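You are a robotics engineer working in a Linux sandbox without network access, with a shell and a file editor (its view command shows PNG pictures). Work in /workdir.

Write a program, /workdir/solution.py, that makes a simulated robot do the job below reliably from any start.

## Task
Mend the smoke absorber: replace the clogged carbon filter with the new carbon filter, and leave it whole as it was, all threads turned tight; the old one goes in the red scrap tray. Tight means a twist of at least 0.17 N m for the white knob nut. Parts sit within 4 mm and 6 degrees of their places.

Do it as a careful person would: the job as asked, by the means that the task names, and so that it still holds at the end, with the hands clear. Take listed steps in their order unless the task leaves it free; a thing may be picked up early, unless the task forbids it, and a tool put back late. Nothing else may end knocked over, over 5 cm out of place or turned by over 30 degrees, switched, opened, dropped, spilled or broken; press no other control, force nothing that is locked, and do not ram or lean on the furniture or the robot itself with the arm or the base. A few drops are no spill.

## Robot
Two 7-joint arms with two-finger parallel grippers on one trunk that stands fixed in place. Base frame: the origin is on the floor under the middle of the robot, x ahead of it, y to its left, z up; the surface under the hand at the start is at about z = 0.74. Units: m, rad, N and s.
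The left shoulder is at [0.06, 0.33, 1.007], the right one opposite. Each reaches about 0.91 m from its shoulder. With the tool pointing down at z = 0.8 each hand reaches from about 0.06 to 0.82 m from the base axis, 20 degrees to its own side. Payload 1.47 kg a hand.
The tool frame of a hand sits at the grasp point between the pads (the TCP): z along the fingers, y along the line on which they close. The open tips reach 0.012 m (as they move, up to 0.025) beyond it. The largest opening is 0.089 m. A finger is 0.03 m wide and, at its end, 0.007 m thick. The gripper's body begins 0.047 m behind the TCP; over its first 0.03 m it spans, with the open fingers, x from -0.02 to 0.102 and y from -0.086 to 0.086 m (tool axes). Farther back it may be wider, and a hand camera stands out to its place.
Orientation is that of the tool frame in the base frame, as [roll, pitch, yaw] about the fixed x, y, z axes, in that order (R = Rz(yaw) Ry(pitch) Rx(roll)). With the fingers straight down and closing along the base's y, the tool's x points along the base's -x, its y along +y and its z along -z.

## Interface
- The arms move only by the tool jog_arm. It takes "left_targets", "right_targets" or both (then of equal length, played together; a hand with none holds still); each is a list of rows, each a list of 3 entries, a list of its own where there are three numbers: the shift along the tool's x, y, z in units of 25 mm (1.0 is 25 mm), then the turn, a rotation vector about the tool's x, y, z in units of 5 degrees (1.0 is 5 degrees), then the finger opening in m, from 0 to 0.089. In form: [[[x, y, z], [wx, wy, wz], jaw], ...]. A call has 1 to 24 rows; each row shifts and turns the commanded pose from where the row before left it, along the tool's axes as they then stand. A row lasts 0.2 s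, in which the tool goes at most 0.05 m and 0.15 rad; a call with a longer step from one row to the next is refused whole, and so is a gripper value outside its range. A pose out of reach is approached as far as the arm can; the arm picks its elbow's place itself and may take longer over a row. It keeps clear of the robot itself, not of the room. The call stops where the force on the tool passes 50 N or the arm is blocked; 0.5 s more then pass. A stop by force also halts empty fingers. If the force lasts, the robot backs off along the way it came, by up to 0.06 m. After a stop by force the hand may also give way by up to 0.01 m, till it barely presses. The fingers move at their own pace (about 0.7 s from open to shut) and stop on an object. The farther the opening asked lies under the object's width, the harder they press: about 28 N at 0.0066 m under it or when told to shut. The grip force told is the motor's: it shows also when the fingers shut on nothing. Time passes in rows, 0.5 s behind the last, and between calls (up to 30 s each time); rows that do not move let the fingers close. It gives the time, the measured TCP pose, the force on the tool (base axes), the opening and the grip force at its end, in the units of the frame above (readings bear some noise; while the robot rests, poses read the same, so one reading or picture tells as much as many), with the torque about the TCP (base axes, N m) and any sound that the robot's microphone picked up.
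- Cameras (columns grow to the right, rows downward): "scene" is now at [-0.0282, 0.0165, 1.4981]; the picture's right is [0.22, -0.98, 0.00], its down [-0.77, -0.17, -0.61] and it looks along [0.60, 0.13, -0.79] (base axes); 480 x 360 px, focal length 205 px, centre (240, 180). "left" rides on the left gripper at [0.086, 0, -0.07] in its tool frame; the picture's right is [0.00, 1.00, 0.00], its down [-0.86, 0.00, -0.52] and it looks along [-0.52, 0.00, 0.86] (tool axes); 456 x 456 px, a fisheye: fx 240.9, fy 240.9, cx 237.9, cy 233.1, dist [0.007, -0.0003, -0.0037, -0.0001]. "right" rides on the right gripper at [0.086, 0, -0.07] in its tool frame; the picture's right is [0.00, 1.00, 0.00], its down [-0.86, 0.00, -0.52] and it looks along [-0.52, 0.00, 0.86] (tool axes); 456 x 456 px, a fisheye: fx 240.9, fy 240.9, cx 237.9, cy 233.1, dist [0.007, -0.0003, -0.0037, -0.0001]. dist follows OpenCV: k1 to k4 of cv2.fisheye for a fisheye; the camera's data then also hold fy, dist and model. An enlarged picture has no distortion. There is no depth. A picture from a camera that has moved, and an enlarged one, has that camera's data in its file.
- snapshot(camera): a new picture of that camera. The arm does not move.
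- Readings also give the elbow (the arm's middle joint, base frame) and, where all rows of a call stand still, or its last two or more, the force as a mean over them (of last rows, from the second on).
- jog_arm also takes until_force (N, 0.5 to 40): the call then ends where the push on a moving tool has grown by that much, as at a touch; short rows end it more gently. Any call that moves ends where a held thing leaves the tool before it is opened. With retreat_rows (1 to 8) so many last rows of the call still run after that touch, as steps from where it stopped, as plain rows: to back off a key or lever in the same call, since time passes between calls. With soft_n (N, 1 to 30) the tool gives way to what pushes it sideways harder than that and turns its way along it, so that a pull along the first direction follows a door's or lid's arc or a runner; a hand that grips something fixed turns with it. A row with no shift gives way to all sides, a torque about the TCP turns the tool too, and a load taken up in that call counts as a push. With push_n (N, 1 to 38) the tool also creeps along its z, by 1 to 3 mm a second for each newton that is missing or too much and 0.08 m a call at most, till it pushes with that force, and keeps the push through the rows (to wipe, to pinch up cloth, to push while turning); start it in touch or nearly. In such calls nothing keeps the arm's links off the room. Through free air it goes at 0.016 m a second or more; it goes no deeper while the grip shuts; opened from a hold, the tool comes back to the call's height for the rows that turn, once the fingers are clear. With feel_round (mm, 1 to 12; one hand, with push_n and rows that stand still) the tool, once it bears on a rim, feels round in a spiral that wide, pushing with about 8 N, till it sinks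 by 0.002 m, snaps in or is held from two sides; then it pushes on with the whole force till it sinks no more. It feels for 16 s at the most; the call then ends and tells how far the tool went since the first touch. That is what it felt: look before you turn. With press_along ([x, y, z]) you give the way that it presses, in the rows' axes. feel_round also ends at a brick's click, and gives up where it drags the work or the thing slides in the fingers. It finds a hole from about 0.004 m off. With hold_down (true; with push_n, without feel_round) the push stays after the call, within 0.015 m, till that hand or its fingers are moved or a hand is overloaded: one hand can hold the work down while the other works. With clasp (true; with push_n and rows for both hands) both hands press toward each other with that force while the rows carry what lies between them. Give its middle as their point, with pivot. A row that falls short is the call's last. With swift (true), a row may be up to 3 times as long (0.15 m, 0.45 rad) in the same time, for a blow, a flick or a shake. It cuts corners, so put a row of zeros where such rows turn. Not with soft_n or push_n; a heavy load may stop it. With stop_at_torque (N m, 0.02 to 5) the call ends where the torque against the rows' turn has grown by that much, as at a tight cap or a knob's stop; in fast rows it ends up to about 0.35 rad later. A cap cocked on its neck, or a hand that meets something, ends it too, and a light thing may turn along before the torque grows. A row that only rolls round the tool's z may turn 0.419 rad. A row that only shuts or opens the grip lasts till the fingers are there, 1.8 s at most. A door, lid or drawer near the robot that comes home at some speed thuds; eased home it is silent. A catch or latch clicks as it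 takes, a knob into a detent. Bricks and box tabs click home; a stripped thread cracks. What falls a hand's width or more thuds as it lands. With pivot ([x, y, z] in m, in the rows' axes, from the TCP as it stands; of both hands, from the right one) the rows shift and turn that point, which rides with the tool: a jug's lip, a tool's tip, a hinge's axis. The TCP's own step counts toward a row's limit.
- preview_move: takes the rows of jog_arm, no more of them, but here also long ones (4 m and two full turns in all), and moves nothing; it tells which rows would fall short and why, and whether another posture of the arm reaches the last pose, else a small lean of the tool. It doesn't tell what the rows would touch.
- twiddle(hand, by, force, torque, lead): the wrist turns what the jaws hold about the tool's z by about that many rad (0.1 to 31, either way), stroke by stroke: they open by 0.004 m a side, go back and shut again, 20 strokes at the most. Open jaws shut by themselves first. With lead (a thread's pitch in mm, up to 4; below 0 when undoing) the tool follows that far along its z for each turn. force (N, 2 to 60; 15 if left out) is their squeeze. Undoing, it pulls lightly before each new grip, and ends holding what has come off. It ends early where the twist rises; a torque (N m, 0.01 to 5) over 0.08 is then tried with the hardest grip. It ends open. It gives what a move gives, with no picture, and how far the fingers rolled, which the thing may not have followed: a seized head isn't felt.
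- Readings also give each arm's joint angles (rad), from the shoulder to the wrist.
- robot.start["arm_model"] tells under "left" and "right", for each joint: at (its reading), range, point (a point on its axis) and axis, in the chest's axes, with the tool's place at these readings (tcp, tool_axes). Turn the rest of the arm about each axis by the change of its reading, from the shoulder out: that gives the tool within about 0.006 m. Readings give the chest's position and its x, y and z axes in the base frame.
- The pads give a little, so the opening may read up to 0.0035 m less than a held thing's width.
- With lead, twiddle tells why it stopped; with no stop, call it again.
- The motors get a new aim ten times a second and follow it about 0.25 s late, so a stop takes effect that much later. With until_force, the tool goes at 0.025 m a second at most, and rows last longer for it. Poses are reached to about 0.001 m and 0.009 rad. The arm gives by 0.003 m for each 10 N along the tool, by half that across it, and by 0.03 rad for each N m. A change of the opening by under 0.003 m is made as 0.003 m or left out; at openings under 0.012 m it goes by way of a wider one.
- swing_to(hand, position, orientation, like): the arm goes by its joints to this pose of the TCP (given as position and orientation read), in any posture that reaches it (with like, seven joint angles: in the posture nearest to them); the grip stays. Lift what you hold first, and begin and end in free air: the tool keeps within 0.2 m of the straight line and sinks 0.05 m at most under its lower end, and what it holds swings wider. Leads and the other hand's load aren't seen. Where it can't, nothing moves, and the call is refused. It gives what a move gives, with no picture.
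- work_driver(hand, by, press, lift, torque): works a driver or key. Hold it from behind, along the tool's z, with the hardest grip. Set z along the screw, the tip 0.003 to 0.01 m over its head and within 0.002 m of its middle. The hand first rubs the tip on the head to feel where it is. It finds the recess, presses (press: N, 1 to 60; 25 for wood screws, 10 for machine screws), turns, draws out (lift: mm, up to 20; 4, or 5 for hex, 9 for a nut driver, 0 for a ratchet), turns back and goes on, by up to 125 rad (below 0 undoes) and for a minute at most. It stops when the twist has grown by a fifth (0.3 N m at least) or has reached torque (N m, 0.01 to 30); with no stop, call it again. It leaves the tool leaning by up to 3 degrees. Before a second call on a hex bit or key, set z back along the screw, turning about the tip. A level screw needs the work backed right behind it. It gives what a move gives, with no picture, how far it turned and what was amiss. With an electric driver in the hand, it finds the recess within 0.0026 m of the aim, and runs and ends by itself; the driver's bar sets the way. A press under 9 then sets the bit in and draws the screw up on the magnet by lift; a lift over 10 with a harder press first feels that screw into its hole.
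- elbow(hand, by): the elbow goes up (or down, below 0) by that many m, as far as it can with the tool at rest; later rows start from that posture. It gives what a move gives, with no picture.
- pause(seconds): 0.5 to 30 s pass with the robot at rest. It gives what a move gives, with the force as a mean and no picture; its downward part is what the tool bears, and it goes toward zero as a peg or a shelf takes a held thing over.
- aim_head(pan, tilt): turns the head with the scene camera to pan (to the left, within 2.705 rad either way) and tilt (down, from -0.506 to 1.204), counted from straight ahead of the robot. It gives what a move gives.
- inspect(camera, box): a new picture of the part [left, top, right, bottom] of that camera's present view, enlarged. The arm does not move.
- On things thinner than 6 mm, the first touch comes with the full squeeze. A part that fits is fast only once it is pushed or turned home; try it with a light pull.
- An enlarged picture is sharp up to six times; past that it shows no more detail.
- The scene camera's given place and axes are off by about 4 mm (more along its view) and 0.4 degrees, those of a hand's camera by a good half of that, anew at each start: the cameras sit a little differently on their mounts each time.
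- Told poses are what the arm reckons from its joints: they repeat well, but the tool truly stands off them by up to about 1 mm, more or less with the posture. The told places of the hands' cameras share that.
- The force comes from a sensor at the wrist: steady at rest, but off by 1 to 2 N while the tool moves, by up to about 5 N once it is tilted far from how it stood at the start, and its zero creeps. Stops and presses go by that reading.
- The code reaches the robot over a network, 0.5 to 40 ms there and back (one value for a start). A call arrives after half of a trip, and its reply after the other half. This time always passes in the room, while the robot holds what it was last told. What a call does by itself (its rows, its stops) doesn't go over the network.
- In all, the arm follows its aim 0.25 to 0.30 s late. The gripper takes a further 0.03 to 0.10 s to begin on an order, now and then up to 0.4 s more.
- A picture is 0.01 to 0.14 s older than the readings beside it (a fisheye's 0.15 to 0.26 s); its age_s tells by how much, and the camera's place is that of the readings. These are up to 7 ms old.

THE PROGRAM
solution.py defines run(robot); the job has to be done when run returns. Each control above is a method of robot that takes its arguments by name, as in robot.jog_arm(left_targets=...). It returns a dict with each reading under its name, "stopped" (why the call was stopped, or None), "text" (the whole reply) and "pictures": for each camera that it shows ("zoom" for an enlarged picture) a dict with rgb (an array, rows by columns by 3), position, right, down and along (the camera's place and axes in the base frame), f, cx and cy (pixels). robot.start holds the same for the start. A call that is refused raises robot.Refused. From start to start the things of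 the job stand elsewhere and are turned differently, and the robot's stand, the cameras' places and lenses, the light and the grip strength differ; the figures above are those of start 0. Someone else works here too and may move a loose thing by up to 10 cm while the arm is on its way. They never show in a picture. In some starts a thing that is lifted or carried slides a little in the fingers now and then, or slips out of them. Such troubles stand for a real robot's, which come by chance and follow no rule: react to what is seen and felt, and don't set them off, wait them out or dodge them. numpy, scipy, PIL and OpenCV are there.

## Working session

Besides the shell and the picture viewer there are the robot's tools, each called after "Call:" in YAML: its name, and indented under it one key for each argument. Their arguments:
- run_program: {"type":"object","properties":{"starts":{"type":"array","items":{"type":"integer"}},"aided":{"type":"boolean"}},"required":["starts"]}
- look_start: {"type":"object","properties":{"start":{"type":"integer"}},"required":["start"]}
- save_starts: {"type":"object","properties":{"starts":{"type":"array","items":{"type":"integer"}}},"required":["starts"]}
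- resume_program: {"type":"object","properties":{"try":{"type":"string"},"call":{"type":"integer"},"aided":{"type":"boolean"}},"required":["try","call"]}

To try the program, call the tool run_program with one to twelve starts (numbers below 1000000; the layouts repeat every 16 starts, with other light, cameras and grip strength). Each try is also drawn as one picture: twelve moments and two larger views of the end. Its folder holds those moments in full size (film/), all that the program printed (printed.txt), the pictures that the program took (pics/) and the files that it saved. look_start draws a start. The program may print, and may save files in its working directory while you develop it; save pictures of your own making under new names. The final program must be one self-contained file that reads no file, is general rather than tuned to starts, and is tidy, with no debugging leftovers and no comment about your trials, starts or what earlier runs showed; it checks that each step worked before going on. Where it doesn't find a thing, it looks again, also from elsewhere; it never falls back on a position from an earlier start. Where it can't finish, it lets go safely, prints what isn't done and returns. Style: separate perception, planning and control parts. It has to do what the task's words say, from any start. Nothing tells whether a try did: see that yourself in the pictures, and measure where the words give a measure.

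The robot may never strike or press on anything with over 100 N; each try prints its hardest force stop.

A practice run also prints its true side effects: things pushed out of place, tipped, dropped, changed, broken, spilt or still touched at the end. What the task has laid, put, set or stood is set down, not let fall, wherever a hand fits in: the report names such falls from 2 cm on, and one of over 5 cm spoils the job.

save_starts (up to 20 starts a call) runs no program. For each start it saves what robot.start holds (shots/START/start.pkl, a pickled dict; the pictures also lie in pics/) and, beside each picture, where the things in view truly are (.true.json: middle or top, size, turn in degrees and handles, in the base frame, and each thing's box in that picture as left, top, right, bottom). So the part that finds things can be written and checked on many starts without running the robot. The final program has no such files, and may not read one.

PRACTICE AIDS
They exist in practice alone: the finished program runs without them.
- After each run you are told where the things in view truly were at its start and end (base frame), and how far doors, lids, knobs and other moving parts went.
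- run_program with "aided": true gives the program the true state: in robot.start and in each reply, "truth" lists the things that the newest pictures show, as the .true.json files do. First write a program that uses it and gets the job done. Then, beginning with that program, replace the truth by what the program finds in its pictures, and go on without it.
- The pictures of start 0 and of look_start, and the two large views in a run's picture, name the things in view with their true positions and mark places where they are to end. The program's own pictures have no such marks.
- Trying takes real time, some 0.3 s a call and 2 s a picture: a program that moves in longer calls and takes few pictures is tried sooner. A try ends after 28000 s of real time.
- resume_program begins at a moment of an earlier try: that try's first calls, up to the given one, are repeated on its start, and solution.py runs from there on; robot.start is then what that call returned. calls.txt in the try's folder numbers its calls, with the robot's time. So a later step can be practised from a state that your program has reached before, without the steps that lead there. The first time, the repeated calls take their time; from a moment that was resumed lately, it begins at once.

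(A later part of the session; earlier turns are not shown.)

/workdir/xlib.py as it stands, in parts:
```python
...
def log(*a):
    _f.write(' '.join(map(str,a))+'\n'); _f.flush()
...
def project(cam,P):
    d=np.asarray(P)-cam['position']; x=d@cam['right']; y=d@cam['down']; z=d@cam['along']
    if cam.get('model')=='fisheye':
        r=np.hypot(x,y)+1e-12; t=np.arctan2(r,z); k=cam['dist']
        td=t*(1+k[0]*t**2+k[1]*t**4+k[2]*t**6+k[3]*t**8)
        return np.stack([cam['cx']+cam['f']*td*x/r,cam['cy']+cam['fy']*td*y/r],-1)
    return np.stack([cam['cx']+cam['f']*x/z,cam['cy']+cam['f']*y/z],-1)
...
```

View /workdir/runs/009_start18/film.png

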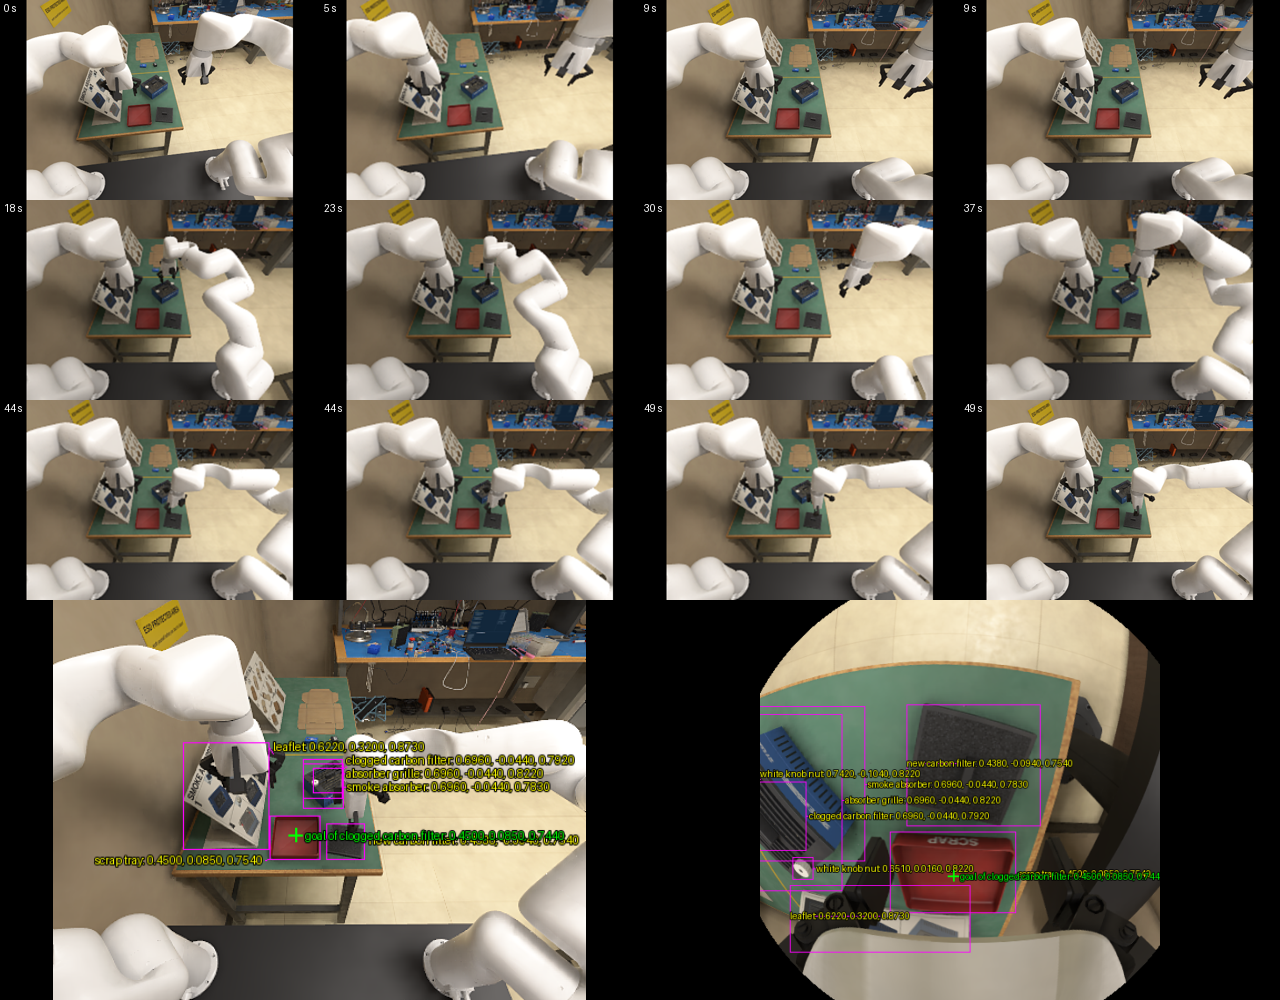

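```bash
cd /workdir; cat > t1.py <<'E'
import pickle,numpy as np,cv2
ims=[]
for s in (2,4,5,13,0,3):
    d=pickle.load(open(f'shots/{s}/start.pkl','rb'))
    ims.append(d['pictures']['scene']['rgb'][:,:,::-1])
im=np.vstack([np.hstack(ims[:3]),np.hstack(ims[3:])])
cv2.imwrite('v.png',im)
for s in range(16):
    d=pickle.load(open(f'shots/{s}/start.pkl','rb'))
    print(s,d['left_position'],d['left_elbow'],d['left_joint angles'],d['head pan, tilt'])
E
python t1.py; for s in 18 20 21 22 23 25 26 29 30 31 27 28; do grep "^elbow" runs/009_start$s/log.txt | head -1; done
```

```text
0 [0.3717, 0.2759, 1.1091] [0.0058, 0.4711, 1.2638] [1.019, -0.675, -0.553, 2.11, -0.335, 1.627, -2.59] [0.22, 0.913]
1 [0.3762, 0.1095, 1.0801] [0.035, 0.365, 1.302] [0.773, -0.319, -0.138, 2.037, -0.042, 1.421, -2.492] [-0.054, 0.927]
2 [0.4186, 0.1972, 1.0886] [0.03, 0.3701, 1.3] [0.661, -0.335, -0.251, 2.019, -0.082, 1.449, -2.709] [0.087, 0.855]
3 [0.4034, 0.2269, 1.0748] [-0.0008, 0.3618, 1.297] [0.415, -0.408, -0.098, 2.129, -0.042, 1.421, -2.808] [-0.021, 0.894]
4 [0.479, 0.2355, 1.0] [0.07, 0.343, 1.3041] [0.562, -0.162, -0.319, 2.112, -0.054, 1.185, -2.875] [-0.026, 0.895]
5 [0.4278, 0.1779, 1.081] [0.0421, 0.361, 1.303] [0.679, -0.283, -0.243, 1.997, -0.072, 1.421, -2.679] [-0.01, 0.883]
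6 [0.557, 0.32, 1.0287] [0.1431, 0.2161, 1.2691] [-1.817, -0.459, 1.58, 1.77, 0.469, 1.389, 2.81] [0.134, 0.934]
7 [0.3925, 0.2457, 1.0871] [-0.0159, 0.3641, 1.2929] [0.367, -0.459, -0.089, 2.133, -0.04, 1.464, -2.852] [0.117, 0.925]
8 [0.4387, 0.1475, 1.0523] [0.0599, 0.345, 1.3041] [0.705, -0.206, -0.23, 2.009, -0.047, 1.333, -2.651] [0.093, 0.831]
9 [0.354, 0.1672, 1.1085] [-0.0171, 0.367, 1.292] [0.463, -0.468, 0.031, 2.08, 0.014, 1.529, -2.651] [-0.014, 0.909]
10 [0.4162, 0.2025, 1.051] [0.0171, 0.3559, 1.2999] [0.45, -0.344, -0.089, 2.143, -0.03, 1.34, -2.77] [0.283, 0.93]
11 [0.3953, 0.2394, 1.0918] [-0.01, 0.365, 1.294] [0.394, -0.442, -0.099, 2.107, -0.044, 1.477, -2.836] [0.017, 0.911]
12 [0.3956, 0.2407, 1.1076] [-0.0079, 0.3631, 1.295] [0.382, -0.431, -0.096, 2.053, -0.035, 1.522, -2.845] [0.047, 0.927]
13 [0.4163, 0.2021, 1.0367] [0.0182, 0.355, 1.3009] [0.44, -0.342, -0.082, 2.183, -0.028, 1.3, -2.772] [-0.054, 0.916]
14 [0.3617, 0.1505, 1.1079] [0.0029, 0.3739, 1.296] [0.613, -0.421, -0.058, 2.044, -0.024, 1.517, -2.581] [0.105, 0.923]
15 [0.428, 0.3194, 1.0422] [0.019, 0.1989, 1.2711] [-0.993, -0.59, 0.791, 2.178, 0.414, 1.419, 2.78] [0.002, 0.923]
elbow [0.013, 0.384, 1.2958] [0.731, -0.415, -0.171, 2.028, -0.066, 1.527, -2.426]
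elbow [-0.0461, 0.3729, 1.2818] [0.314, -0.569, -0.166, 2.065, -0.091, 1.637, -2.485]
elbow [0.0091, 0.367, 1.298] [0.499, -0.387, -0.154, 1.995, -0.059, 1.527, -2.587]
elbow [0.0129, 0.3762, 1.2968] [0.557, -0.389, -0.271, 1.993, -0.099, 1.524, -2.684]
elbow [0.0179, 0.378, 1.298] [0.641, -0.384, -0.262, 1.995, -0.093, 1.517, -2.613]
elbow [0.009, 0.3679, 1.2981] [0.506, -0.387, -0.161, 1.995, -0.061, 1.529, -2.573]
elbow [0.0271, 0.3871, 1.2969] [0.855, -0.391, -0.241, 2.009, -0.094, 1.515, -2.402]
elbow [0.0071, 0.3749, 1.296] [0.639, -0.412, -0.086, 2.03, -0.035, 1.522, -2.508]
elbow [0.016, 0.3781, 1.297] [0.627, -0.389, -0.251, 1.998, -0.096, 1.524, -2.59]
elbow [-0.023, 0.3731, 1.2899] [0.358, -0.49, -0.218, 2.044, -0.103, 1.574, -2.662]
elbow [0.0689, 0.1179, 1.216] [-1.473, -0.934, 0.595, 1.981, 0.506, 1.955, 3.054]
elbow [0.078, 0.1141, 1.211] [1.621, 0.958, -2.545, 1.977, 0.529, 1.976, 3.023]
```

View /workdir/v.png

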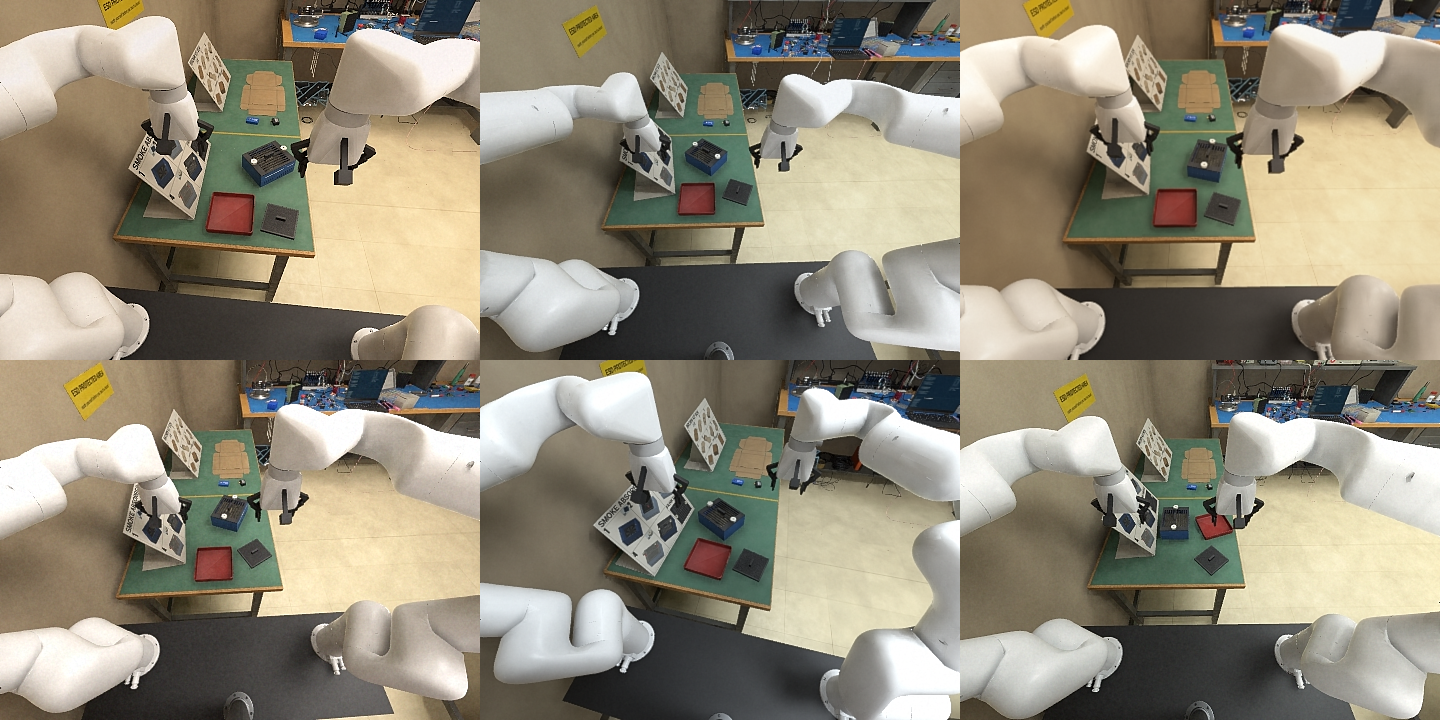

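```bash
cd /workdir; cat > kin.py <<'E'
import numpy as np,pickle
from scipy.spatial.transform import Rotation as Rot
np.set_printoptions(precision=3,suppress=True,linewidth=170)
M=pickle.load(open('shots/2/start.pkl','rb'))['arm_model']
def fk(h,q):
    m=M[h]; R=np.eye(3); t=np.array([0,0,1.0068]); P=[];A=[]
    for i in range(7):
        a=np.array(m['axis'][i]);a/=np.linalg.norm(a);p=np.array(m['point'][i])
        P.append(R@p+t);A.append(R@a)
        Q=Rot.from_rotvec(a*(q[i]-m['at'][i])).as_matrix()
        t=t+R@(p-Q@p);R=R@Q
    return R@np.array(m['tcp'])+t,R@np.array(m['tool_axes']).T,np.array(P),np.array(A)
def ik(h,q,p,R,W=np.ones(7),n=3):
    q=np.array(q,float)
    for _ in range(n):
        p0,R0,P,A=fk(h,q)
        e=np.r_[p-p0,Rot.from_matrix(R@R0.T).as_rotvec()]
        J=np.vstack([np.cross(A,p0-P).T,A.T])
        q=q+W*(J.T@np.linalg.solve((J*W)@J.T+1e-6*np.eye(6),e))
    return q
def swivel(h,q):
    p,R,P,A=fk(h,q); s=P[1];e=P[3];w=P[5]
    u=(w-s)/np.linalg.norm(w-s); up=np.array([0,0,1.])-u[2]*u; up/=np.linalg.norm(up); side=np.cross(up,u)
    return np.arctan2((e-s)@side,(e-s)@up)
E
cat > t1.py <<'E'
from kin import *
Q={18:[0.731,-0.415,-0.171,2.028,-0.066,1.527,-2.426],20:[0.314,-0.569,-0.166,2.065,-0.091,1.637,-2.485],21:[0.499,-0.387,-0.154,1.995,-0.059,1.527,-2.587],22:[0.557,-0.389,-0.271,1.993,-0.099,1.524,-2.684],23:[0.641,-0.384,-0.262,1.995,-0.093,1.517,-2.613],25:[0.506,-0.387,-0.161,1.995,-0.061,1.529,-2.573],26:[0.855,-0.391,-0.241,2.009,-0.094,1.515,-2.402],29:[0.639,-0.412,-0.086,2.03,-0.035,1.522,-2.508],30:[0.627,-0.389,-0.251,1.998,-0.096,1.524,-2.59],31:[0.358,-0.49,-0.218,2.044,-0.103,1.574,-2.662]}
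for s,q in Q.items():
    p,R,P,A=fk('left',q); print(s,p,P[3],A[3],'sw %.2f'%swivel('left',q),'out %.3f'%(P[3]+0.085*A[3])[1])
print('starts')
for s in range(16):
    d=pickle.load(open(f'shots/{s}/start.pkl','rb')); q=d['left_joint angles']
    p,R,P,A=fk('left',q); print(s,p,P[3],A[3],'sw %.2f'%swivel('left',q),'out %.3f'%(P[3]+0.085*A[3])[1], 'R sw %.2f'%swivel('right',d['right_joint angles']),d['right_joint angles'])
for s in (18,20,21,25,28):
    S=pickle.load(open(f'runs/009_start{s}/shots.pkl','rb'))
    for tag in('absorber','filter'):
        L=[x for x in S if x['tag']==tag]; h=L[0]['camera']; sg=1 if h=='left' else -1
        q=np.array(L[0]['r'][h+'_joint angles']); print(s,h,tag,q,'%.2f'%swivel(h,q))
        for x in L[1:]:
            p0,R0,_,_=fk(h,q); qt=np.array(x['r'][h+'_joint angles']); p1,R1,_,_=fk(h,qt)
            rv=Rot.from_matrix(R1@R0.T).as_rotvec()
            for f in np.linspace(0,1,30): q=ik(h,q,p0+(p1-p0)*f,Rot.from_rotvec(rv*f).as_matrix()@R0)
            print('   sim',q,'%.2f'%swivel(h,q),' true',qt,'%.2f'%swivel(h,qt)); q=qt
E
python t1.py
```

```text
18 [0.368 0.158 1.11 ] [0.013 0.384 1.296] [ 0.542  0.838 -0.069] sw 0.11 out 0.455
20 [0.362 0.312 1.135] [-0.046  0.374  1.282] [ 0.172  0.981 -0.089] sw 0.17 out 0.457
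21 [0.406 0.223 1.114] [0.009 0.367 1.298] [ 0.348  0.936 -0.058] sw 0.09 out 0.447
22 [0.417 0.254 1.112] [0.013 0.376 1.297] [ 0.299  0.949 -0.102] sw 0.16 out 0.457
23 [0.409 0.219 1.11 ] [0.018 0.378 1.297] [ 0.385  0.918 -0.097] sw 0.15 out 0.456
25 [0.406 0.224 1.114] [0.009 0.368 1.298] [ 0.349  0.935 -0.061] sw 0.10 out 0.447
26 [0.371 0.142 1.108] [0.027 0.387 1.297] [ 0.588  0.804 -0.091] sw 0.14 out 0.455
29 [0.366 0.153 1.11 ] [0.007 0.375 1.296] [ 0.531  0.847 -0.034] sw 0.06 out 0.447
30 [0.407 0.222 1.11 ] [0.016 0.378 1.297] [ 0.382  0.919 -0.094] sw 0.15 out 0.456
31 [0.392 0.313 1.122] [-0.023  0.373  1.289] [ 0.163  0.981 -0.102] sw 0.18 out 0.456
starts
0 [0.372 0.276 1.109] [0.006 0.471 1.263] [ 0.51   0.795 -0.328] sw 0.60 out 0.538 R sw -0.13 [0.222, 0.393, 0.288, 1.312, -0.11, 1.45, -2.641]
1 [0.376 0.11  1.08 ] [0.035 0.365 1.301] [ 0.598  0.8   -0.043] sw 0.06 out 0.433 R sw -0.60 [1.374, -0.593, -0.787, 2.1, -0.41, 1.494, -2.426]
2 [0.418 0.197 1.088] [0.03 0.37 1.3 ] [ 0.409  0.909 -0.082] sw 0.12 out 0.447 R sw -0.25 [1.012, -0.457, -0.36, 2.079, -0.155, 1.494, -2.442]
3 [0.403 0.227 1.074] [-0.     0.362  1.296] [ 0.319  0.947 -0.039] sw 0.06 out 0.443 R sw -0.07 [0.831, -0.293, -0.173, 1.986, -0.051, 1.445, -2.47]
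4 [0.479 0.235 1.   ] [0.07  0.343 1.304] [ 0.244  0.968 -0.051] sw 0.06 out 0.425 R sw -0.52 [1.407, -0.527, -0.86, 2.196, -0.405, 1.328, -2.421]
5 [0.428 0.179 1.08 ] [0.042 0.36  1.302] [ 0.43   0.9   -0.067] sw 0.09 out 0.437 R sw -0.24 [1.0, -0.459, -0.351, 2.065, -0.152, 1.513, -2.45]
6 [0.557 0.32  1.028] [0.143 0.216 1.269] [-0.21   0.872  0.443] sw -0.55 out 0.291 R sw -0.50 [1.414, -0.506, -0.845, 2.133, -0.379, 1.375, -2.428]
7 [0.392 0.245 1.087] [-0.016  0.364  1.293] [ 0.283  0.958 -0.039] sw 0.06 out 0.446 R sw -0.43 [1.438, -0.428, -0.859, 2.08, -0.326, 1.363, -2.443]
8 [0.439 0.147 1.052] [0.06  0.346 1.304] [ 0.461  0.886 -0.047] sw 0.06 out 0.421 R sw -0.35 [1.122, -0.513, -0.442, 2.084, -0.211, 1.532, -2.402]
9 [0.354 0.167 1.108] [-0.017  0.367  1.292] [0.471 0.882 0.014] sw -0.02 out 0.442 R sw -0.06 [0.819, -0.262, -0.15, 1.909, -0.038, 1.491, -2.466]
10 [0.416 0.202 1.051] [0.017 0.356 1.3  ] [ 0.358  0.933 -0.03 ] sw 0.04 out 0.435 R sw -0.66 [1.347, -0.668, -0.806, 2.229, -0.463, 1.426, -2.41]
11 [0.395 0.24  1.091] [-0.01   0.365  1.294] [ 0.299  0.953 -0.042] sw 0.07 out 0.446 R sw -0.33 [1.452, -0.346, -0.894, 2.121, -0.281, 1.253, -2.463]
12 [0.396 0.241 1.107] [-0.008  0.363  1.295] [ 0.29   0.956 -0.04 ] sw 0.06 out 0.444 R sw -0.06 [0.813, -0.281, -0.155, 1.92, -0.044, 1.499, -2.473]
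13 [0.416 0.202 1.036] [0.018 0.355 1.3  ] [ 0.355  0.935 -0.028] sw 0.04 out 0.434 R sw -0.23 [1.047, -0.421, -0.379, 2.08, -0.152, 1.456, -2.426]
14 [0.361 0.151 1.108] [0.003 0.374 1.296] [ 0.531  0.847 -0.024] sw 0.04 out 0.446 R sw -0.19 [1.049, -0.365, -0.367, 2.016, -0.131, 1.47, -2.424]
15 [0.428 0.319 1.042] [0.019 0.199 1.271] [-0.266  0.879  0.396] sw -0.57 out 0.273 R sw -0.01 [0.688, -0.223, -0.017, 2.021, -0.003, 1.342, -2.471]
18 right absorber [ 0.382  0.716  0.065  1.1   -0.045  1.323 -2.119] -0.04
   sim [ 0.589  0.737 -0.285  1.088  0.2    1.34  -0.135] 0.20  true [ 0.567  0.733 -0.246  1.089  0.173  1.337 -0.122] 0.17
   sim [ 0.75   0.799 -0.594  1.061  0.42   1.395  1.873] 0.43  true [ 0.75   0.799 -0.593  1.061  0.419  1.395  1.873] 0.43
18 right filter [ 2.353 -1.293 -1.344  2.143 -1.215  1.606 -1.306] -1.40
   sim [ 2.289 -1.009 -1.441  2.168 -1.033  1.359  0.688] -1.08  true [ 2.288 -1.005 -1.442  2.168 -1.03   1.356  0.686] -1.08
   sim [ 2.23  -0.573 -1.551  2.212 -0.671  1.052  2.562] -0.61  true [ 2.231 -0.579 -1.55   2.211 -0.677  1.056  2.566] -0.62
20 left absorber [ 0.393  0.723  0.045  1.086 -0.026  1.333 -2.129] 0.03
   sim [ 0.604  0.739 -0.313  1.089  0.207  1.342 -0.136] -0.22  true [ 0.607  0.74  -0.318  1.089  0.211  1.342 -0.138] -0.22
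   sim [ 0.783  0.809 -0.658  1.077  0.469  1.393  1.841] -0.48  true [ 0.784  0.81  -0.66   1.077  0.471  1.393  1.84 ] -0.48
20 right filter [ 0.504  0.14  -0.023  2.103  0.009  0.902 -2.142] 0.00
   sim [ 0.634  0.135 -0.161  2.114  0.029  0.892 -0.066] 0.02  true [ 0.6    0.134 -0.126  2.114  0.023  0.892 -0.061] 0.02
   sim [ 0.735  0.137 -0.262  2.115  0.044  0.89   2.028] 0.04  true [ 0.703  0.136 -0.229  2.115  0.038  0.89   2.032] 0.03
21 right absorber [ 0.454  0.728 -0.044  1.077  0.026  1.34  -2.15 ] 0.03
   sim [ 0.655  0.753 -0.393  1.08   0.269  1.355 -0.173] 0.28  true [ 0.651  0.752 -0.386  1.08   0.264  1.354 -0.171] 0.27
   sim [ 0.825  0.83  -0.726  1.074  0.519  1.407  1.825] 0.54  true [ 0.838  0.84  -0.756  1.072  0.543  1.414  1.815] 0.56
21 right filter [ 2.414 -1.501 -1.26   2.103 -1.349  1.806 -1.264] -1.64
   sim [ 2.355 -1.332 -1.337  2.119 -1.245  1.637  0.791] -1.45  true [ 2.353 -1.326 -1.339  2.119 -1.241  1.632  0.789] -1.44
   sim [ 2.298 -1.059 -1.436  2.136 -1.07   1.405  2.809] -1.14  true [ 2.299 -1.063 -1.435  2.136 -1.073  1.408  2.81 ] -1.14
25 left absorber [ 0.461  0.723 -0.093  1.091  0.063  1.33  -2.168] -0.06
   sim [ 0.66   0.758 -0.442  1.084  0.308  1.358 -0.189] -0.31  true [ 0.653  0.756 -0.429  1.084  0.298  1.356 -0.185] -0.30
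   sim [ 0.819  0.845 -0.764  1.066  0.552  1.418  1.808] -0.57  true [ 0.829  0.853 -0.787  1.065  0.571  1.424  1.801] -0.59
25 right filter [ 0.496  0.124 -0.019  2.122  0.002  0.895 -2.14 ] 0.00
   sim [ 0.617  0.128 -0.145  2.126  0.027  0.888 -0.065] 0.02  true [ 0.583  0.127 -0.11   2.126  0.021  0.888 -0.061] 0.01
   sim [ 0.71   0.128 -0.238  2.122  0.036  0.894  2.033] 0.03  true [ 0.679  0.127 -0.206  2.122  0.031  0.894  2.037] 0.03
28 left absorber [ 1.045  1.604 -2.724  1.749  1.264  2.704  3.067] -2.53
   sim [ 0.96   1.721 -2.296  1.372  1.932  2.222  5.672] -2.25  true [ 0.937  1.747 -2.339  1.375  1.981  2.253 -0.599] -2.30
   sim [ 1.002  1.652 -2.197  1.352  1.823  2.158  1.463] -2.13  true [ 1.007  1.644 -2.185  1.351  1.81   2.149  1.461] -2.11
28 right filter [ 0.307  0.503  0.068  1.587 -0.042  1.051 -2.112] -0.03
   sim [ 0.583  0.521 -0.277  1.577  0.16   1.067 -0.145] 0.14  true [ 0.553  0.517 -0.239  1.578  0.138  1.065 -0.131] 0.12
   sim [ 0.831  0.585 -0.601  1.571  0.36   1.1    1.836] 0.33  true [ 0.831  0.585 -0.602  1.571  0.36   1.1    1.836] 0.33
```

```bash
cd /workdir; cat showshots.py; python showshots.py v.png 3 1 scenezoom runs/007_start16 runs/007_start19 runs/007_start24 runs/009_start26 runs/009_start28 runs/009_start31; python - <<'E'
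import pickle,numpy as np
np.set_printoptions(precision=3,suppress=True,linewidth=170)
S=pickle.load(open('runs/009_start26/shots.pkl','rb'))
print({k:v for k,v in S[1]['pic'].items() if k!='rgb'}); print({k:v for k,v in S[0]['pic'].items() if k!='rgb'})
for t in S[0]['truth']: print(t)
print({k:v for k,v in S[2]['pic'].items() if k!='rgb'})
print({k:v for k,v in pickle.load(open('shots/2/start.pkl','rb'))['pictures']['left'].items() if k!='rgb'})
E
cat reach.py | head -30; python reach.py
```

```text
import sys,pickle,numpy as np
from PIL import Image, ImageDraw
out,cols,sc,tag=sys.argv[1],int(sys.argv[2]),float(sys.argv[3]),sys.argv[4].split(',')
ims=[]
for f in sys.argv[5:]:
    for i,s in enumerate(pickle.load(open(f+'/shots.pkl','rb'))):
        if s['tag'] in tag or tag==['all']:
            im=Image.fromarray(s['pic']['rgb']); im=im.resize((int(im.width*sc),int(im.height*sc)),Image.LANCZOS)
            ImageDraw.Draw(im).text((3,3),f"{f.split('/')[-1]} {i} {s['tag']}",fill=(255,255,0)); ims.append(im)
w=max(i.width for i in ims);h=max(i.height for i in ims)
M=Image.new('RGB',(cols*w,(len(ims)+cols-1)//cols*h))
for i,im in enumerate(ims): M.paste(im,((i%cols)*w,(i//cols)*h))
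M.save(out)
{'position': array([-0.024, -0.001,  1.501]), 'right': array([ 0.001, -1.   , -0.001]), 'down': array([-0.765, -0.   , -0.644]), 'along': array([ 0.644,  0.001, -0.765]), 'f': 430.1, 'cx': 241.2, 'cy': 192.8, 'age_s': 0.114}
{'position': array([-0.024, -0.001,  1.501]), 'right': array([ 0.001, -1.   , -0.001]), 'down': array([-0.765, -0.   , -0.644]), 'along': array([ 0.644,  0.001, -0.765]), 'f': 185.5, 'cx': 240.0, 'cy': 180.0, 'age_s': 0.104}
{'name': 'smoke absorber', 'centre': [0.679, -0.048, 0.783], 'size': [0.174, 0.142, 0.085], 'yaw': -19.0, 'tilt': 0, 'foot_top_z': [0.74, 0.825]}
{'name': 'new carbon filter', 'centre': [0.674, 0.138, 0.754], 'size': [0.12, 0.12, 0.029], 'yaw': 4.0, 'tilt': 0, 'foot_top_z': [0.74, 0.769]}
{'name': 'absorber grille', 'centre': [0.679, -0.048, 0.822], 'size': [0.174, 0.142, 0.024], 'yaw': -19.0, 'tilt': 0, 'foot_top_z': [0.81, 0.834]}
{'name': 'white knob nut', 'centre': [0.608, -0.024, 0.822], 'size': [0.025, 0.025, 0.015], 'yaw': -19.0, 'tilt': 0, 'foot_top_z': [0.815, 0.83]}
{'name': 'white knob nut', 'centre': [0.75, -0.072, 0.822], 'size': [0.025, 0.025, 0.015], 'yaw': -19.0, 'tilt': 0, 'foot_top_z': [0.815, 0.83]}
{'name': 'clogged carbon filter', 'centre': [0.679, -0.048, 0.792], 'size': [0.12, 0.12, 0.029], 'yaw': -19.0, 'tilt': 0, 'foot_top_z': [0.778, 0.807]}
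{'name': 'red scrap tray', 'top': [0.372, -0.07, 0.744], 'size': [0.156, 0.156], 'yaw': 87.0}
{'name': 'leaflet', 'centre': [0.595, 0.349, 0.873], 'size': [0.42, 0.193, 0.265], 'yaw': 6.0, 'tilt': 0, 'foot_top_z': [0.74, 1.005]}
{'name': 'scrap tray', 'centre': [0.372, -0.07, 0.754], 'size': [0.165, 0.165, 0.028], 'yaw': 87.0, 'tilt': 0, 'foot_top_z': [0.74, 0.768]}
{'position': array([ 0.589, -0.011,  1.011]), 'right': array([0.538, 0.843, 0.009]), 'down': array([ 0.721, -0.465,  0.514]), 'along': array([ 0.437, -0.27 , -0.858]), 'f': 395.2, 'cx': 203.2, 'cy': 323.4, 'age_s': 0.185}
{'position': array([0.333, 0.198, 1.159]), 'right': array([-0.003,  1.   ,  0.001]), 'down': array([0.856, 0.002, 0.517]), 'along': array([ 0.517,  0.002, -0.856]), 'f': 240.9, 'cx': 237.9, 'cy': 233.1, 'fy': 240.9, 'dist': array([ 0.007, -0.   , -0.004, -0.   ]), 'model': 'fisheye', 'age_s': 0.255}
import json,numpy as np
S={'L':np.array([.06,.33]),'R':np.array([.06,-.33])}
for s in range(16):
    T={}
    for c in ['scene','left','right']:
        for t in json.load(open(f'shots/{s}/pics/000_{c}.true.json'))['things']:
            T[(t['name'],tuple(t.get('centre',t.get('top'))))]=t
    o=f'{s:2d} '
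    for (n,p),t in T.items():
        if n in('smoke absorber','new carbon filter','white knob nut','red scrap tray'):
            o+=f"{n.split()[-1]:>8s} L{np.linalg.norm(p[:2]-S['L']):.3f} R{np.linalg.norm(p[:2]-S['R']):.3f} |"
    print(o)
 0 absorber L0.608 R0.766 |  filter L0.512 R0.496 |     nut L0.592 R0.696 |     nut L0.632 R0.838 |    tray L0.400 R0.621 |
 1 absorber L0.714 R0.699 |  filter L0.582 R0.447 |     nut L0.684 R0.625 |     nut L0.750 R0.773 |    tray L0.419 R0.536 |
 2 absorber L0.738 R0.697 |  filter L0.568 R0.446 |     nut L0.669 R0.685 |     nut L0.808 R0.718 |    tray L0.461 R0.569 |
 3 absorber L0.646 R0.759 |  filter L0.557 R0.475 |     nut L0.576 R0.700 |     nut L0.717 R0.820 |    tray L0.747 R0.665 |
 4 absorber L0.698 R0.741 |  filter L0.612 R0.483 |     nut L0.683 R0.671 |     nut L0.721 R0.811 |    tray L0.461 R0.569 |
 5 absorber L0.726 R0.682 |  filter L0.580 R0.453 |     nut L0.653 R0.627 |     nut L0.799 R0.741 |    tray L0.461 R0.569 |
 6 absorber L0.674 R0.714 |  filter L0.554 R0.410 |     nut L0.634 R0.638 |     nut L0.719 R0.789 |    tray L0.419 R0.536 |
 7 absorber L0.661 R0.731 |  filter L0.560 R0.411 |     nut L0.613 R0.657 |     nut L0.712 R0.805 |    tray L0.419 R0.536 |
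 8 absorber L0.790 R0.672 |  filter L0.529 R0.763 |     nut L0.728 R0.672 |     nut L0.854 R0.683 |    tray L0.750 R0.852 |
 9 absorber L0.677 R0.735 |  filter L0.612 R0.479 |     nut L0.607 R0.676 |     nut L0.748 R0.795 |    tray L0.419 R0.536 |
10 absorber L0.725 R0.680 |  filter L0.643 R0.772 |     nut L0.652 R0.628 |     nut L0.799 R0.737 |    tray L0.507 R0.406 |
11 absorber L0.657 R0.765 |  filter L0.562 R0.441 |     nut L0.584 R0.739 |     nut L0.730 R0.797 |    tray L0.419 R0.536 |
12 absorber L0.609 R0.730 |  filter L0.718 R0.600 |     nut L0.541 R0.670 |     nut L0.679 R0.794 |    tray L0.419 R0.536 |
13 absorber L0.711 R0.715 |  filter L0.584 R0.453 |     nut L0.635 R0.670 |     nut L0.785 R0.765 |    tray L0.419 R0.536 |
14 absorber L0.697 R0.734 |  filter L0.586 R0.423 |     nut L0.660 R0.660 |     nut L0.742 R0.809 |    tray L0.468 R0.561 |
15 absorber L0.615 R0.768 |  filter L0.748 R0.689 |     nut L0.545 R0.709 |     nut L0.686 R0.830 |    tray L0.499 R0.498 |
```

View /workdir/v.png

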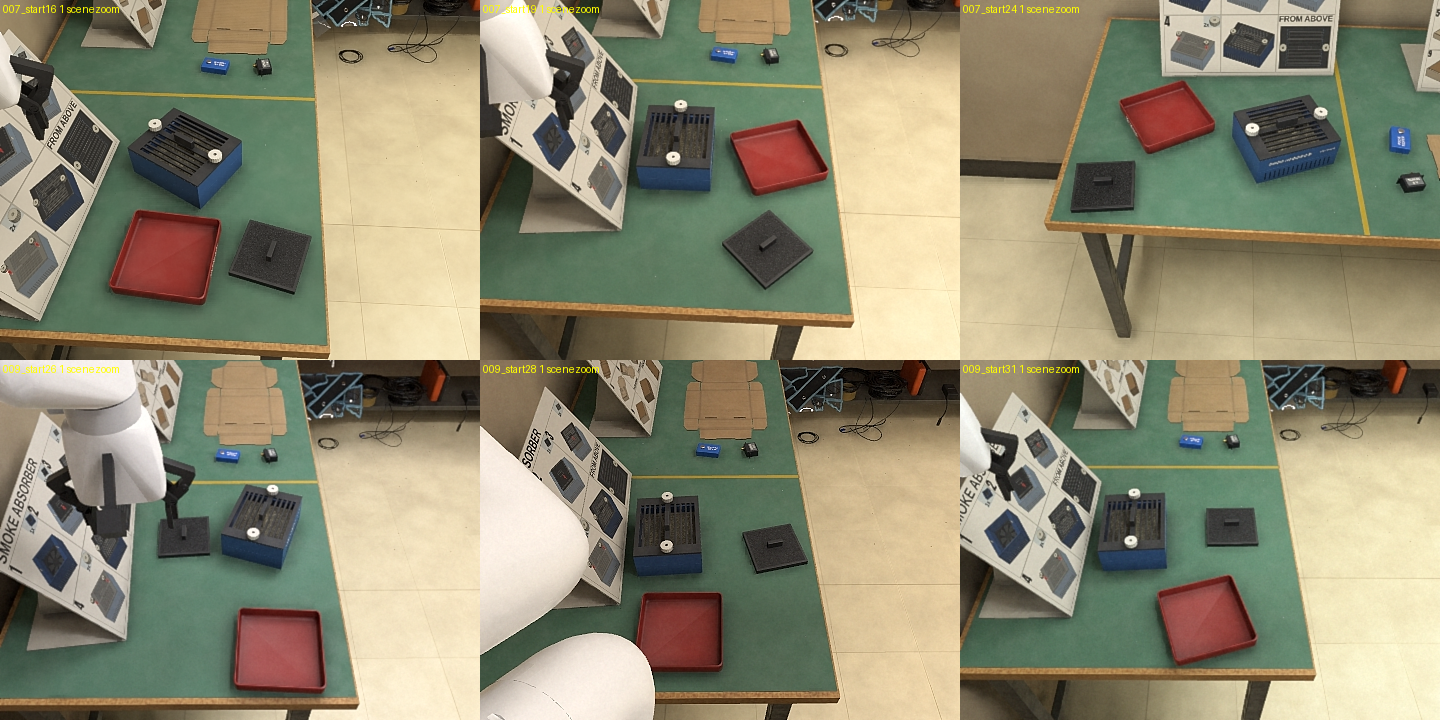

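```bash
cd /workdir; cat > t1.py <<'E'
import pickle,glob,numpy as np,cv2
from xlib import project
np.set_printoptions(precision=2,suppress=True,linewidth=190)
def T(t,P):
    y=np.radians(t['yaw']);R=np.array([[np.cos(y),-np.sin(y),0],[np.sin(y),np.cos(y),0],[0,0,1]])
    c=np.array(t['centre']);c[2]=t['foot_top_z'][0];return np.array(P)@R.T+c
def col(pic,P):
    uv=project(pic,P).round().astype(int);h,w=pic['rgb'].shape[:2]
    ok=(uv[:,0]>=0)&(uv[:,0]<w)&(uv[:,1]>=0)&(uv[:,1]<h)
    return np.median(pic['rgb'][uv[ok,1],uv[ok,0]],0) if ok.any() else np.full(3,np.nan)
def f(c):
    l=np.log(c+8.);return np.array([l[0]-l[1],l[2]-l[1],l.mean()])
g=np.linspace(-1,1,9)
for d in sorted(glob.glob('runs/009*'))[:12]:
    for i,s in enumerate(pickle.load(open(d+'/shots.pkl','rb'))):
        if i not in(1,2,3,6):continue
        pic=s['pic'];rgb=pic['rgb'].reshape(-1,3).astype(float)
        m=(rgb[:,1]>rgb[:,0]*1.15)&(rgb[:,1]>rgb[:,2]*1.02)&(rgb[:,1]>30)
        G=np.median(rgb[m],0);o=f"{d[-2:]} {s['camera'][0]} {m.mean():.2f} G{G} {f(G)}"
        for t in s['truth']:
            if t['name']=='new carbon filter':o+=f" fil{f(col(pic,T(t,[[.04*a,.04*b,.012] for a in g for b in g])))-f(G)}"
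            if t['name']=='scrap tray' and i==1:o+=f" tray{f(col(pic,T(t,[[.04*a,.04*b,.004] for a in g for b in g])))-f(G)}"
            if t['name']=='absorber grille':o+=f" gr{f(col(pic,T(t,[[.06*a,.066*b,.0045] for a in g for b in (-1,1)])))-f(G)}"
            if t['name']=='white knob nut' and i in(2,3):o+=f" nut{f(col(pic,T(t,[[.008*np.cos(a),.008*np.sin(a),.015] for a in np.arange(12)])))-f(G)}"
        print(o)
E
python t1.py; python showshots.py v.png 4 0.8 absorber,filter runs/009_start20 runs/009_start29
```

```text
18 s 0.21 G[ 85. 108.  85.] [-0.22 -0.22  4.61] fil[ 0.29  0.19 -0.5 ] gr[ 0.1   0.09 -0.1 ] tray[ 1.02  0.12 -0.13]
18 r 0.54 G[106. 139. 113.] [-0.25 -0.19  4.84] fil[nan nan nan] gr[ 0.26  0.16 -0.23] nut[0.3  0.09 0.58] nut[0.25 0.19 0.73]
18 r 0.51 G[101. 132. 105.] [-0.25 -0.21  4.79] fil[nan nan nan] gr[ 0.28  0.19 -0.04] nut[0.28 0.13 0.74] nut[0.25 0.21 0.78]
18 r 0.53 G[126. 158. 129.] [-0.21 -0.19  4.98] fil[ 0.24  0.15 -0.37] gr[nan nan nan]
20 s 0.25 G[ 75. 102.  83.] [-0.28 -0.19  4.54] fil[ 0.28  0.17 -0.44] gr[ 0.24  0.19 -0.33]
20 l 0.57 G[ 97. 131. 110.] [-0.28 -0.16  4.79] fil[nan nan nan] gr[ 0.27  0.16 -0.38] nut[0.28 0.12 0.76] nut[0.3  0.08 0.58]
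20 l 0.55 G[107. 146. 122.] [-0.29 -0.17  4.88] fil[ 0.29  0.16 -0.57] gr[ 0.28  0.17 -0.35] nut[0.29 0.16 0.68] nut[0.29 0.12 0.62]
20 r 0.61 G[103. 136. 111.] [-0.26 -0.19  4.82] fil[ 0.27  0.15 -0.38] gr[nan nan nan]
21 s 0.24 G[ 79. 100.  81.] [-0.22 -0.19  4.55] fil[ 0.28  0.18 -0.49] gr[ 0.26  0.17 -0.26] tray[ 1.01  0.13 -0.1 ]
21 r 0.48 G[ 95. 122. 100.] [-0.23 -0.19  4.73] fil[nan nan nan] gr[ 0.24  0.17 -0.11] nut[0.26 0.11 0.76] nut[0.23 0.15 0.83]
21 r 0.45 G[105. 136. 111.] [-0.24 -0.19  4.83] fil[ 0.28  0.18 -0.29] gr[0.27 0.17 0.01] nut[0.24 0.18 0.74] nut[0.24 0.19 0.75]
21 r 0.55 G[121. 152. 127.] [-0.22 -0.17  4.95] fil[ 0.24  0.16 -0.33] gr[nan nan nan]
22 s 0.26 G[106. 135. 105.] [-0.23 -0.24  4.81] fil[ 0.28  0.18 -0.36] gr[ 0.25  0.16 -0.28] tray[ 0.9   0.13 -0.06]
22 l 0.58 G[111. 150. 126.] [-0.28 -0.16  4.91] fil[nan nan nan] gr[ 0.29  0.14 -0.35] nut[0.29 0.17 0.65] nut[0.29 0.12 0.63]
22 l 0.58 G[122. 162. 137.] [-0.27 -0.16  4.99] fil[ 0.27  0.14 -0.6 ] gr[ 0.27  0.16 -0.34] nut[0.26 0.16 0.58] nut[0.26 0.16 0.58]
22 r 0.57 G[116. 151. 126.] [-0.25 -0.17  4.93] fil[ 0.26  0.15 -0.5 ] gr[nan nan nan]
23 s 0.27 G[ 79. 111.  92.] [-0.31 -0.17  4.62] fil[ 0.27  0.17 -0.47] gr[ 0.27  0.18 -0.32] tray[ 0.97  0.12 -0.1 ]
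23 l 0.53 G[110. 142. 112.] [-0.24 -0.22  4.86] fil[nan nan nan] gr[ 0.29  0.17 -0.39] nut[0.24 0.16 0.69] nut[0.31 0.11 0.61]
23 l 0.53 G[112. 141. 114.] [-0.22 -0.2   4.87] fil[nan nan nan] gr[ 0.27  0.16 -0.31] nut[0.27 0.15 0.65] nut[0.27 0.12 0.62]
23 r 0.57 G[ 99. 130. 107.] [-0.25 -0.18  4.78] fil[ 0.27  0.17 -0.34] gr[nan nan nan]
25 s 0.29 G[ 88. 119.  93.] [-0.28 -0.23  4.67] fil[ 0.28  0.17 -0.4 ] gr[ 0.25  0.16 -0.33] tray[ 0.96  0.13 -0.08]
25 l 0.55 G[105. 134. 104.] [-0.23 -0.24  4.8 ] fil[nan nan nan] gr[ 0.29  0.17 -0.33] nut[0.29 0.14 0.69] nut[0.27 0.14 0.71]
25 l 0.54 G[112. 141. 110.] [-0.22 -0.23  4.85] fil[nan nan nan] gr[ 0.28  0.17 -0.32] nut[0.27 0.14 0.63] nut[0.24 0.17 0.67]
25 r 0.63 G[114. 148. 117.] [-0.25 -0.22  4.89] fil[ 0.26  0.17 -0.37] gr[nan nan nan]
26 s 0.26 G[ 95. 127. 108.] [-0.27 -0.15  4.76] fil[ 0.27  0.15 -0.64] gr[ 0.27  0.15 -0.23] tray[0.87 0.14 0.01]
26 r 0.44 G[ 95. 130. 113.] [-0.29 -0.13  4.79] fil[ 0.29  0.15 -0.72] gr[ 0.29  0.17 -0.16] nut[0.31 0.11 0.6 ] nut[0.29 0.13 0.73]
26 r 0.47 G[ 99. 134. 116.] [-0.28 -0.14  4.82] fil[ 0.26  0.18 -0.63] gr[ 0.29  0.19 -0.04] nut[0.29 0.12 0.7 ] nut[0.28 0.13 0.75]
26 l 0.65 G[115. 155. 137.] [-0.28 -0.12  4.96] fil[ 0.27  0.16 -0.48] gr[nan nan nan]
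27 s 0.24 G[ 81. 112.  88.] [-0.3  -0.22  4.61] fil[ 0.28  0.17 -0.51] gr[ 0.26  0.13 -0.41]
27 l 0.48 G[103. 134. 103.] [-0.25 -0.25  4.79] fil[nan nan nan] gr[ 0.28  0.19 -0.33] nut[0.28 0.15 0.71] nut[0.27 0.16 0.73]
27 l 0.48 G[106. 138. 108.] [-0.25 -0.23  4.82] fil[nan nan nan] gr[ 0.28  0.15 -0.34] nut[0.29 0.11 0.58] nut[0.26 0.18 0.7 ]
27 r 0.57 G[114. 142. 113.] [-0.21 -0.21  4.87] fil[ 0.24  0.13 -0.43] gr[nan nan nan]
28 s 0.23 G[ 78. 100.  79.] [-0.23 -0.22  4.53] fil[ 0.28  0.18 -0.52] gr[ 0.19  0.09 -0.48]
28 l 0.44 G[ 90. 118.  93.] [-0.25 -0.22  4.68] fil[nan nan nan] gr[ 0.31  0.19 -0.41] nut[0.3  0.14 0.71] nut[0.3  0.14 0.71]
28 l 0.41 G[124. 157. 128.] [-0.22 -0.19  4.97] fil[nan nan nan] gr[ 0.26  0.15 -0.34] nut[0.22 0.13 0.58] nut[0.22 0.18 0.6 ]
28 r 0.60 G[114. 150. 121.] [-0.26 -0.2   4.91] fil[ 0.28  0.17 -0.32] gr[nan nan nan]
29 s 0.26 G[ 75. 105.  89.] [-0.31 -0.15  4.57] fil[ 0.29  0.17 -0.53] gr[ 0.25  0.21 -0.32] tray[ 1.06  0.12 -0.13]
29 l 0.58 G[ 98. 135. 116.] [-0.3  -0.14  4.82] fil[nan nan nan] gr[ 0.3   0.17 -0.37] nut[0.31 0.11 0.68] nut[0.3  0.11 0.72]
29 l 0.59 G[106. 143. 123.] [-0.28 -0.14  4.88] fil[ 0.26  0.15 -0.35] gr[ 0.27  0.16 -0.21] nut[0.28 0.12 0.69] nut[0.28 0.13 0.69]
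29 r 0.62 G[102. 139. 125.] [-0.29 -0.1   4.86] fil[ 0.24  0.14 -0.36] gr[nan nan nan]
30 s 0.27 G[ 79. 101.  77.] [-0.23 -0.25  4.53] fil[ 0.27  0.16 -0.42] gr[ 0.28  0.17 -0.35] tray[ 0.95  0.12 -0.06]
30 l 0.52 G[107. 140. 110.] [-0.25 -0.23  4.84] fil[nan nan nan] gr[ 0.28  0.16 -0.39] nut[0.25 0.17 0.72] nut[0.29 0.11 0.64]
30 l 0.55 G[132. 168. 135.] [-0.23 -0.21  5.02] fil[nan nan nan] gr[ 0.26  0.15 -0.33] nut[0.23 0.21 0.55] nut[0.23 0.21 0.55]
30 r 0.56 G[106. 134. 105.] [-0.22 -0.23  4.81] fil[ 0.25  0.17 -0.37] gr[nan nan nan]
31 s 0.26 G[ 92. 124. 100.] [-0.28 -0.2   4.72] fil[ 0.28  0.17 -0.53] gr[ 0.16  0.   -0.77]
31 l 0.46 G[ 95. 128. 106.] [-0.28 -0.18  4.76] fil[nan nan nan] gr[ 0.3   0.18 -0.42] nut[0.28 0.14 0.69] nut[0.28 0.12 0.67]
31 l 0.44 G[128. 169. 141.] [-0.26 -0.17  5.03] fil[nan nan nan] gr[ 0.28  0.16 -0.24] nut[0.26 0.17 0.54] nut[0.27 0.17 0.54]
31 r 0.69 G[105. 133. 107.] [-0.22 -0.2   4.81] fil[ 0.26  0.16 -0.36] gr[nan nan nan]
```

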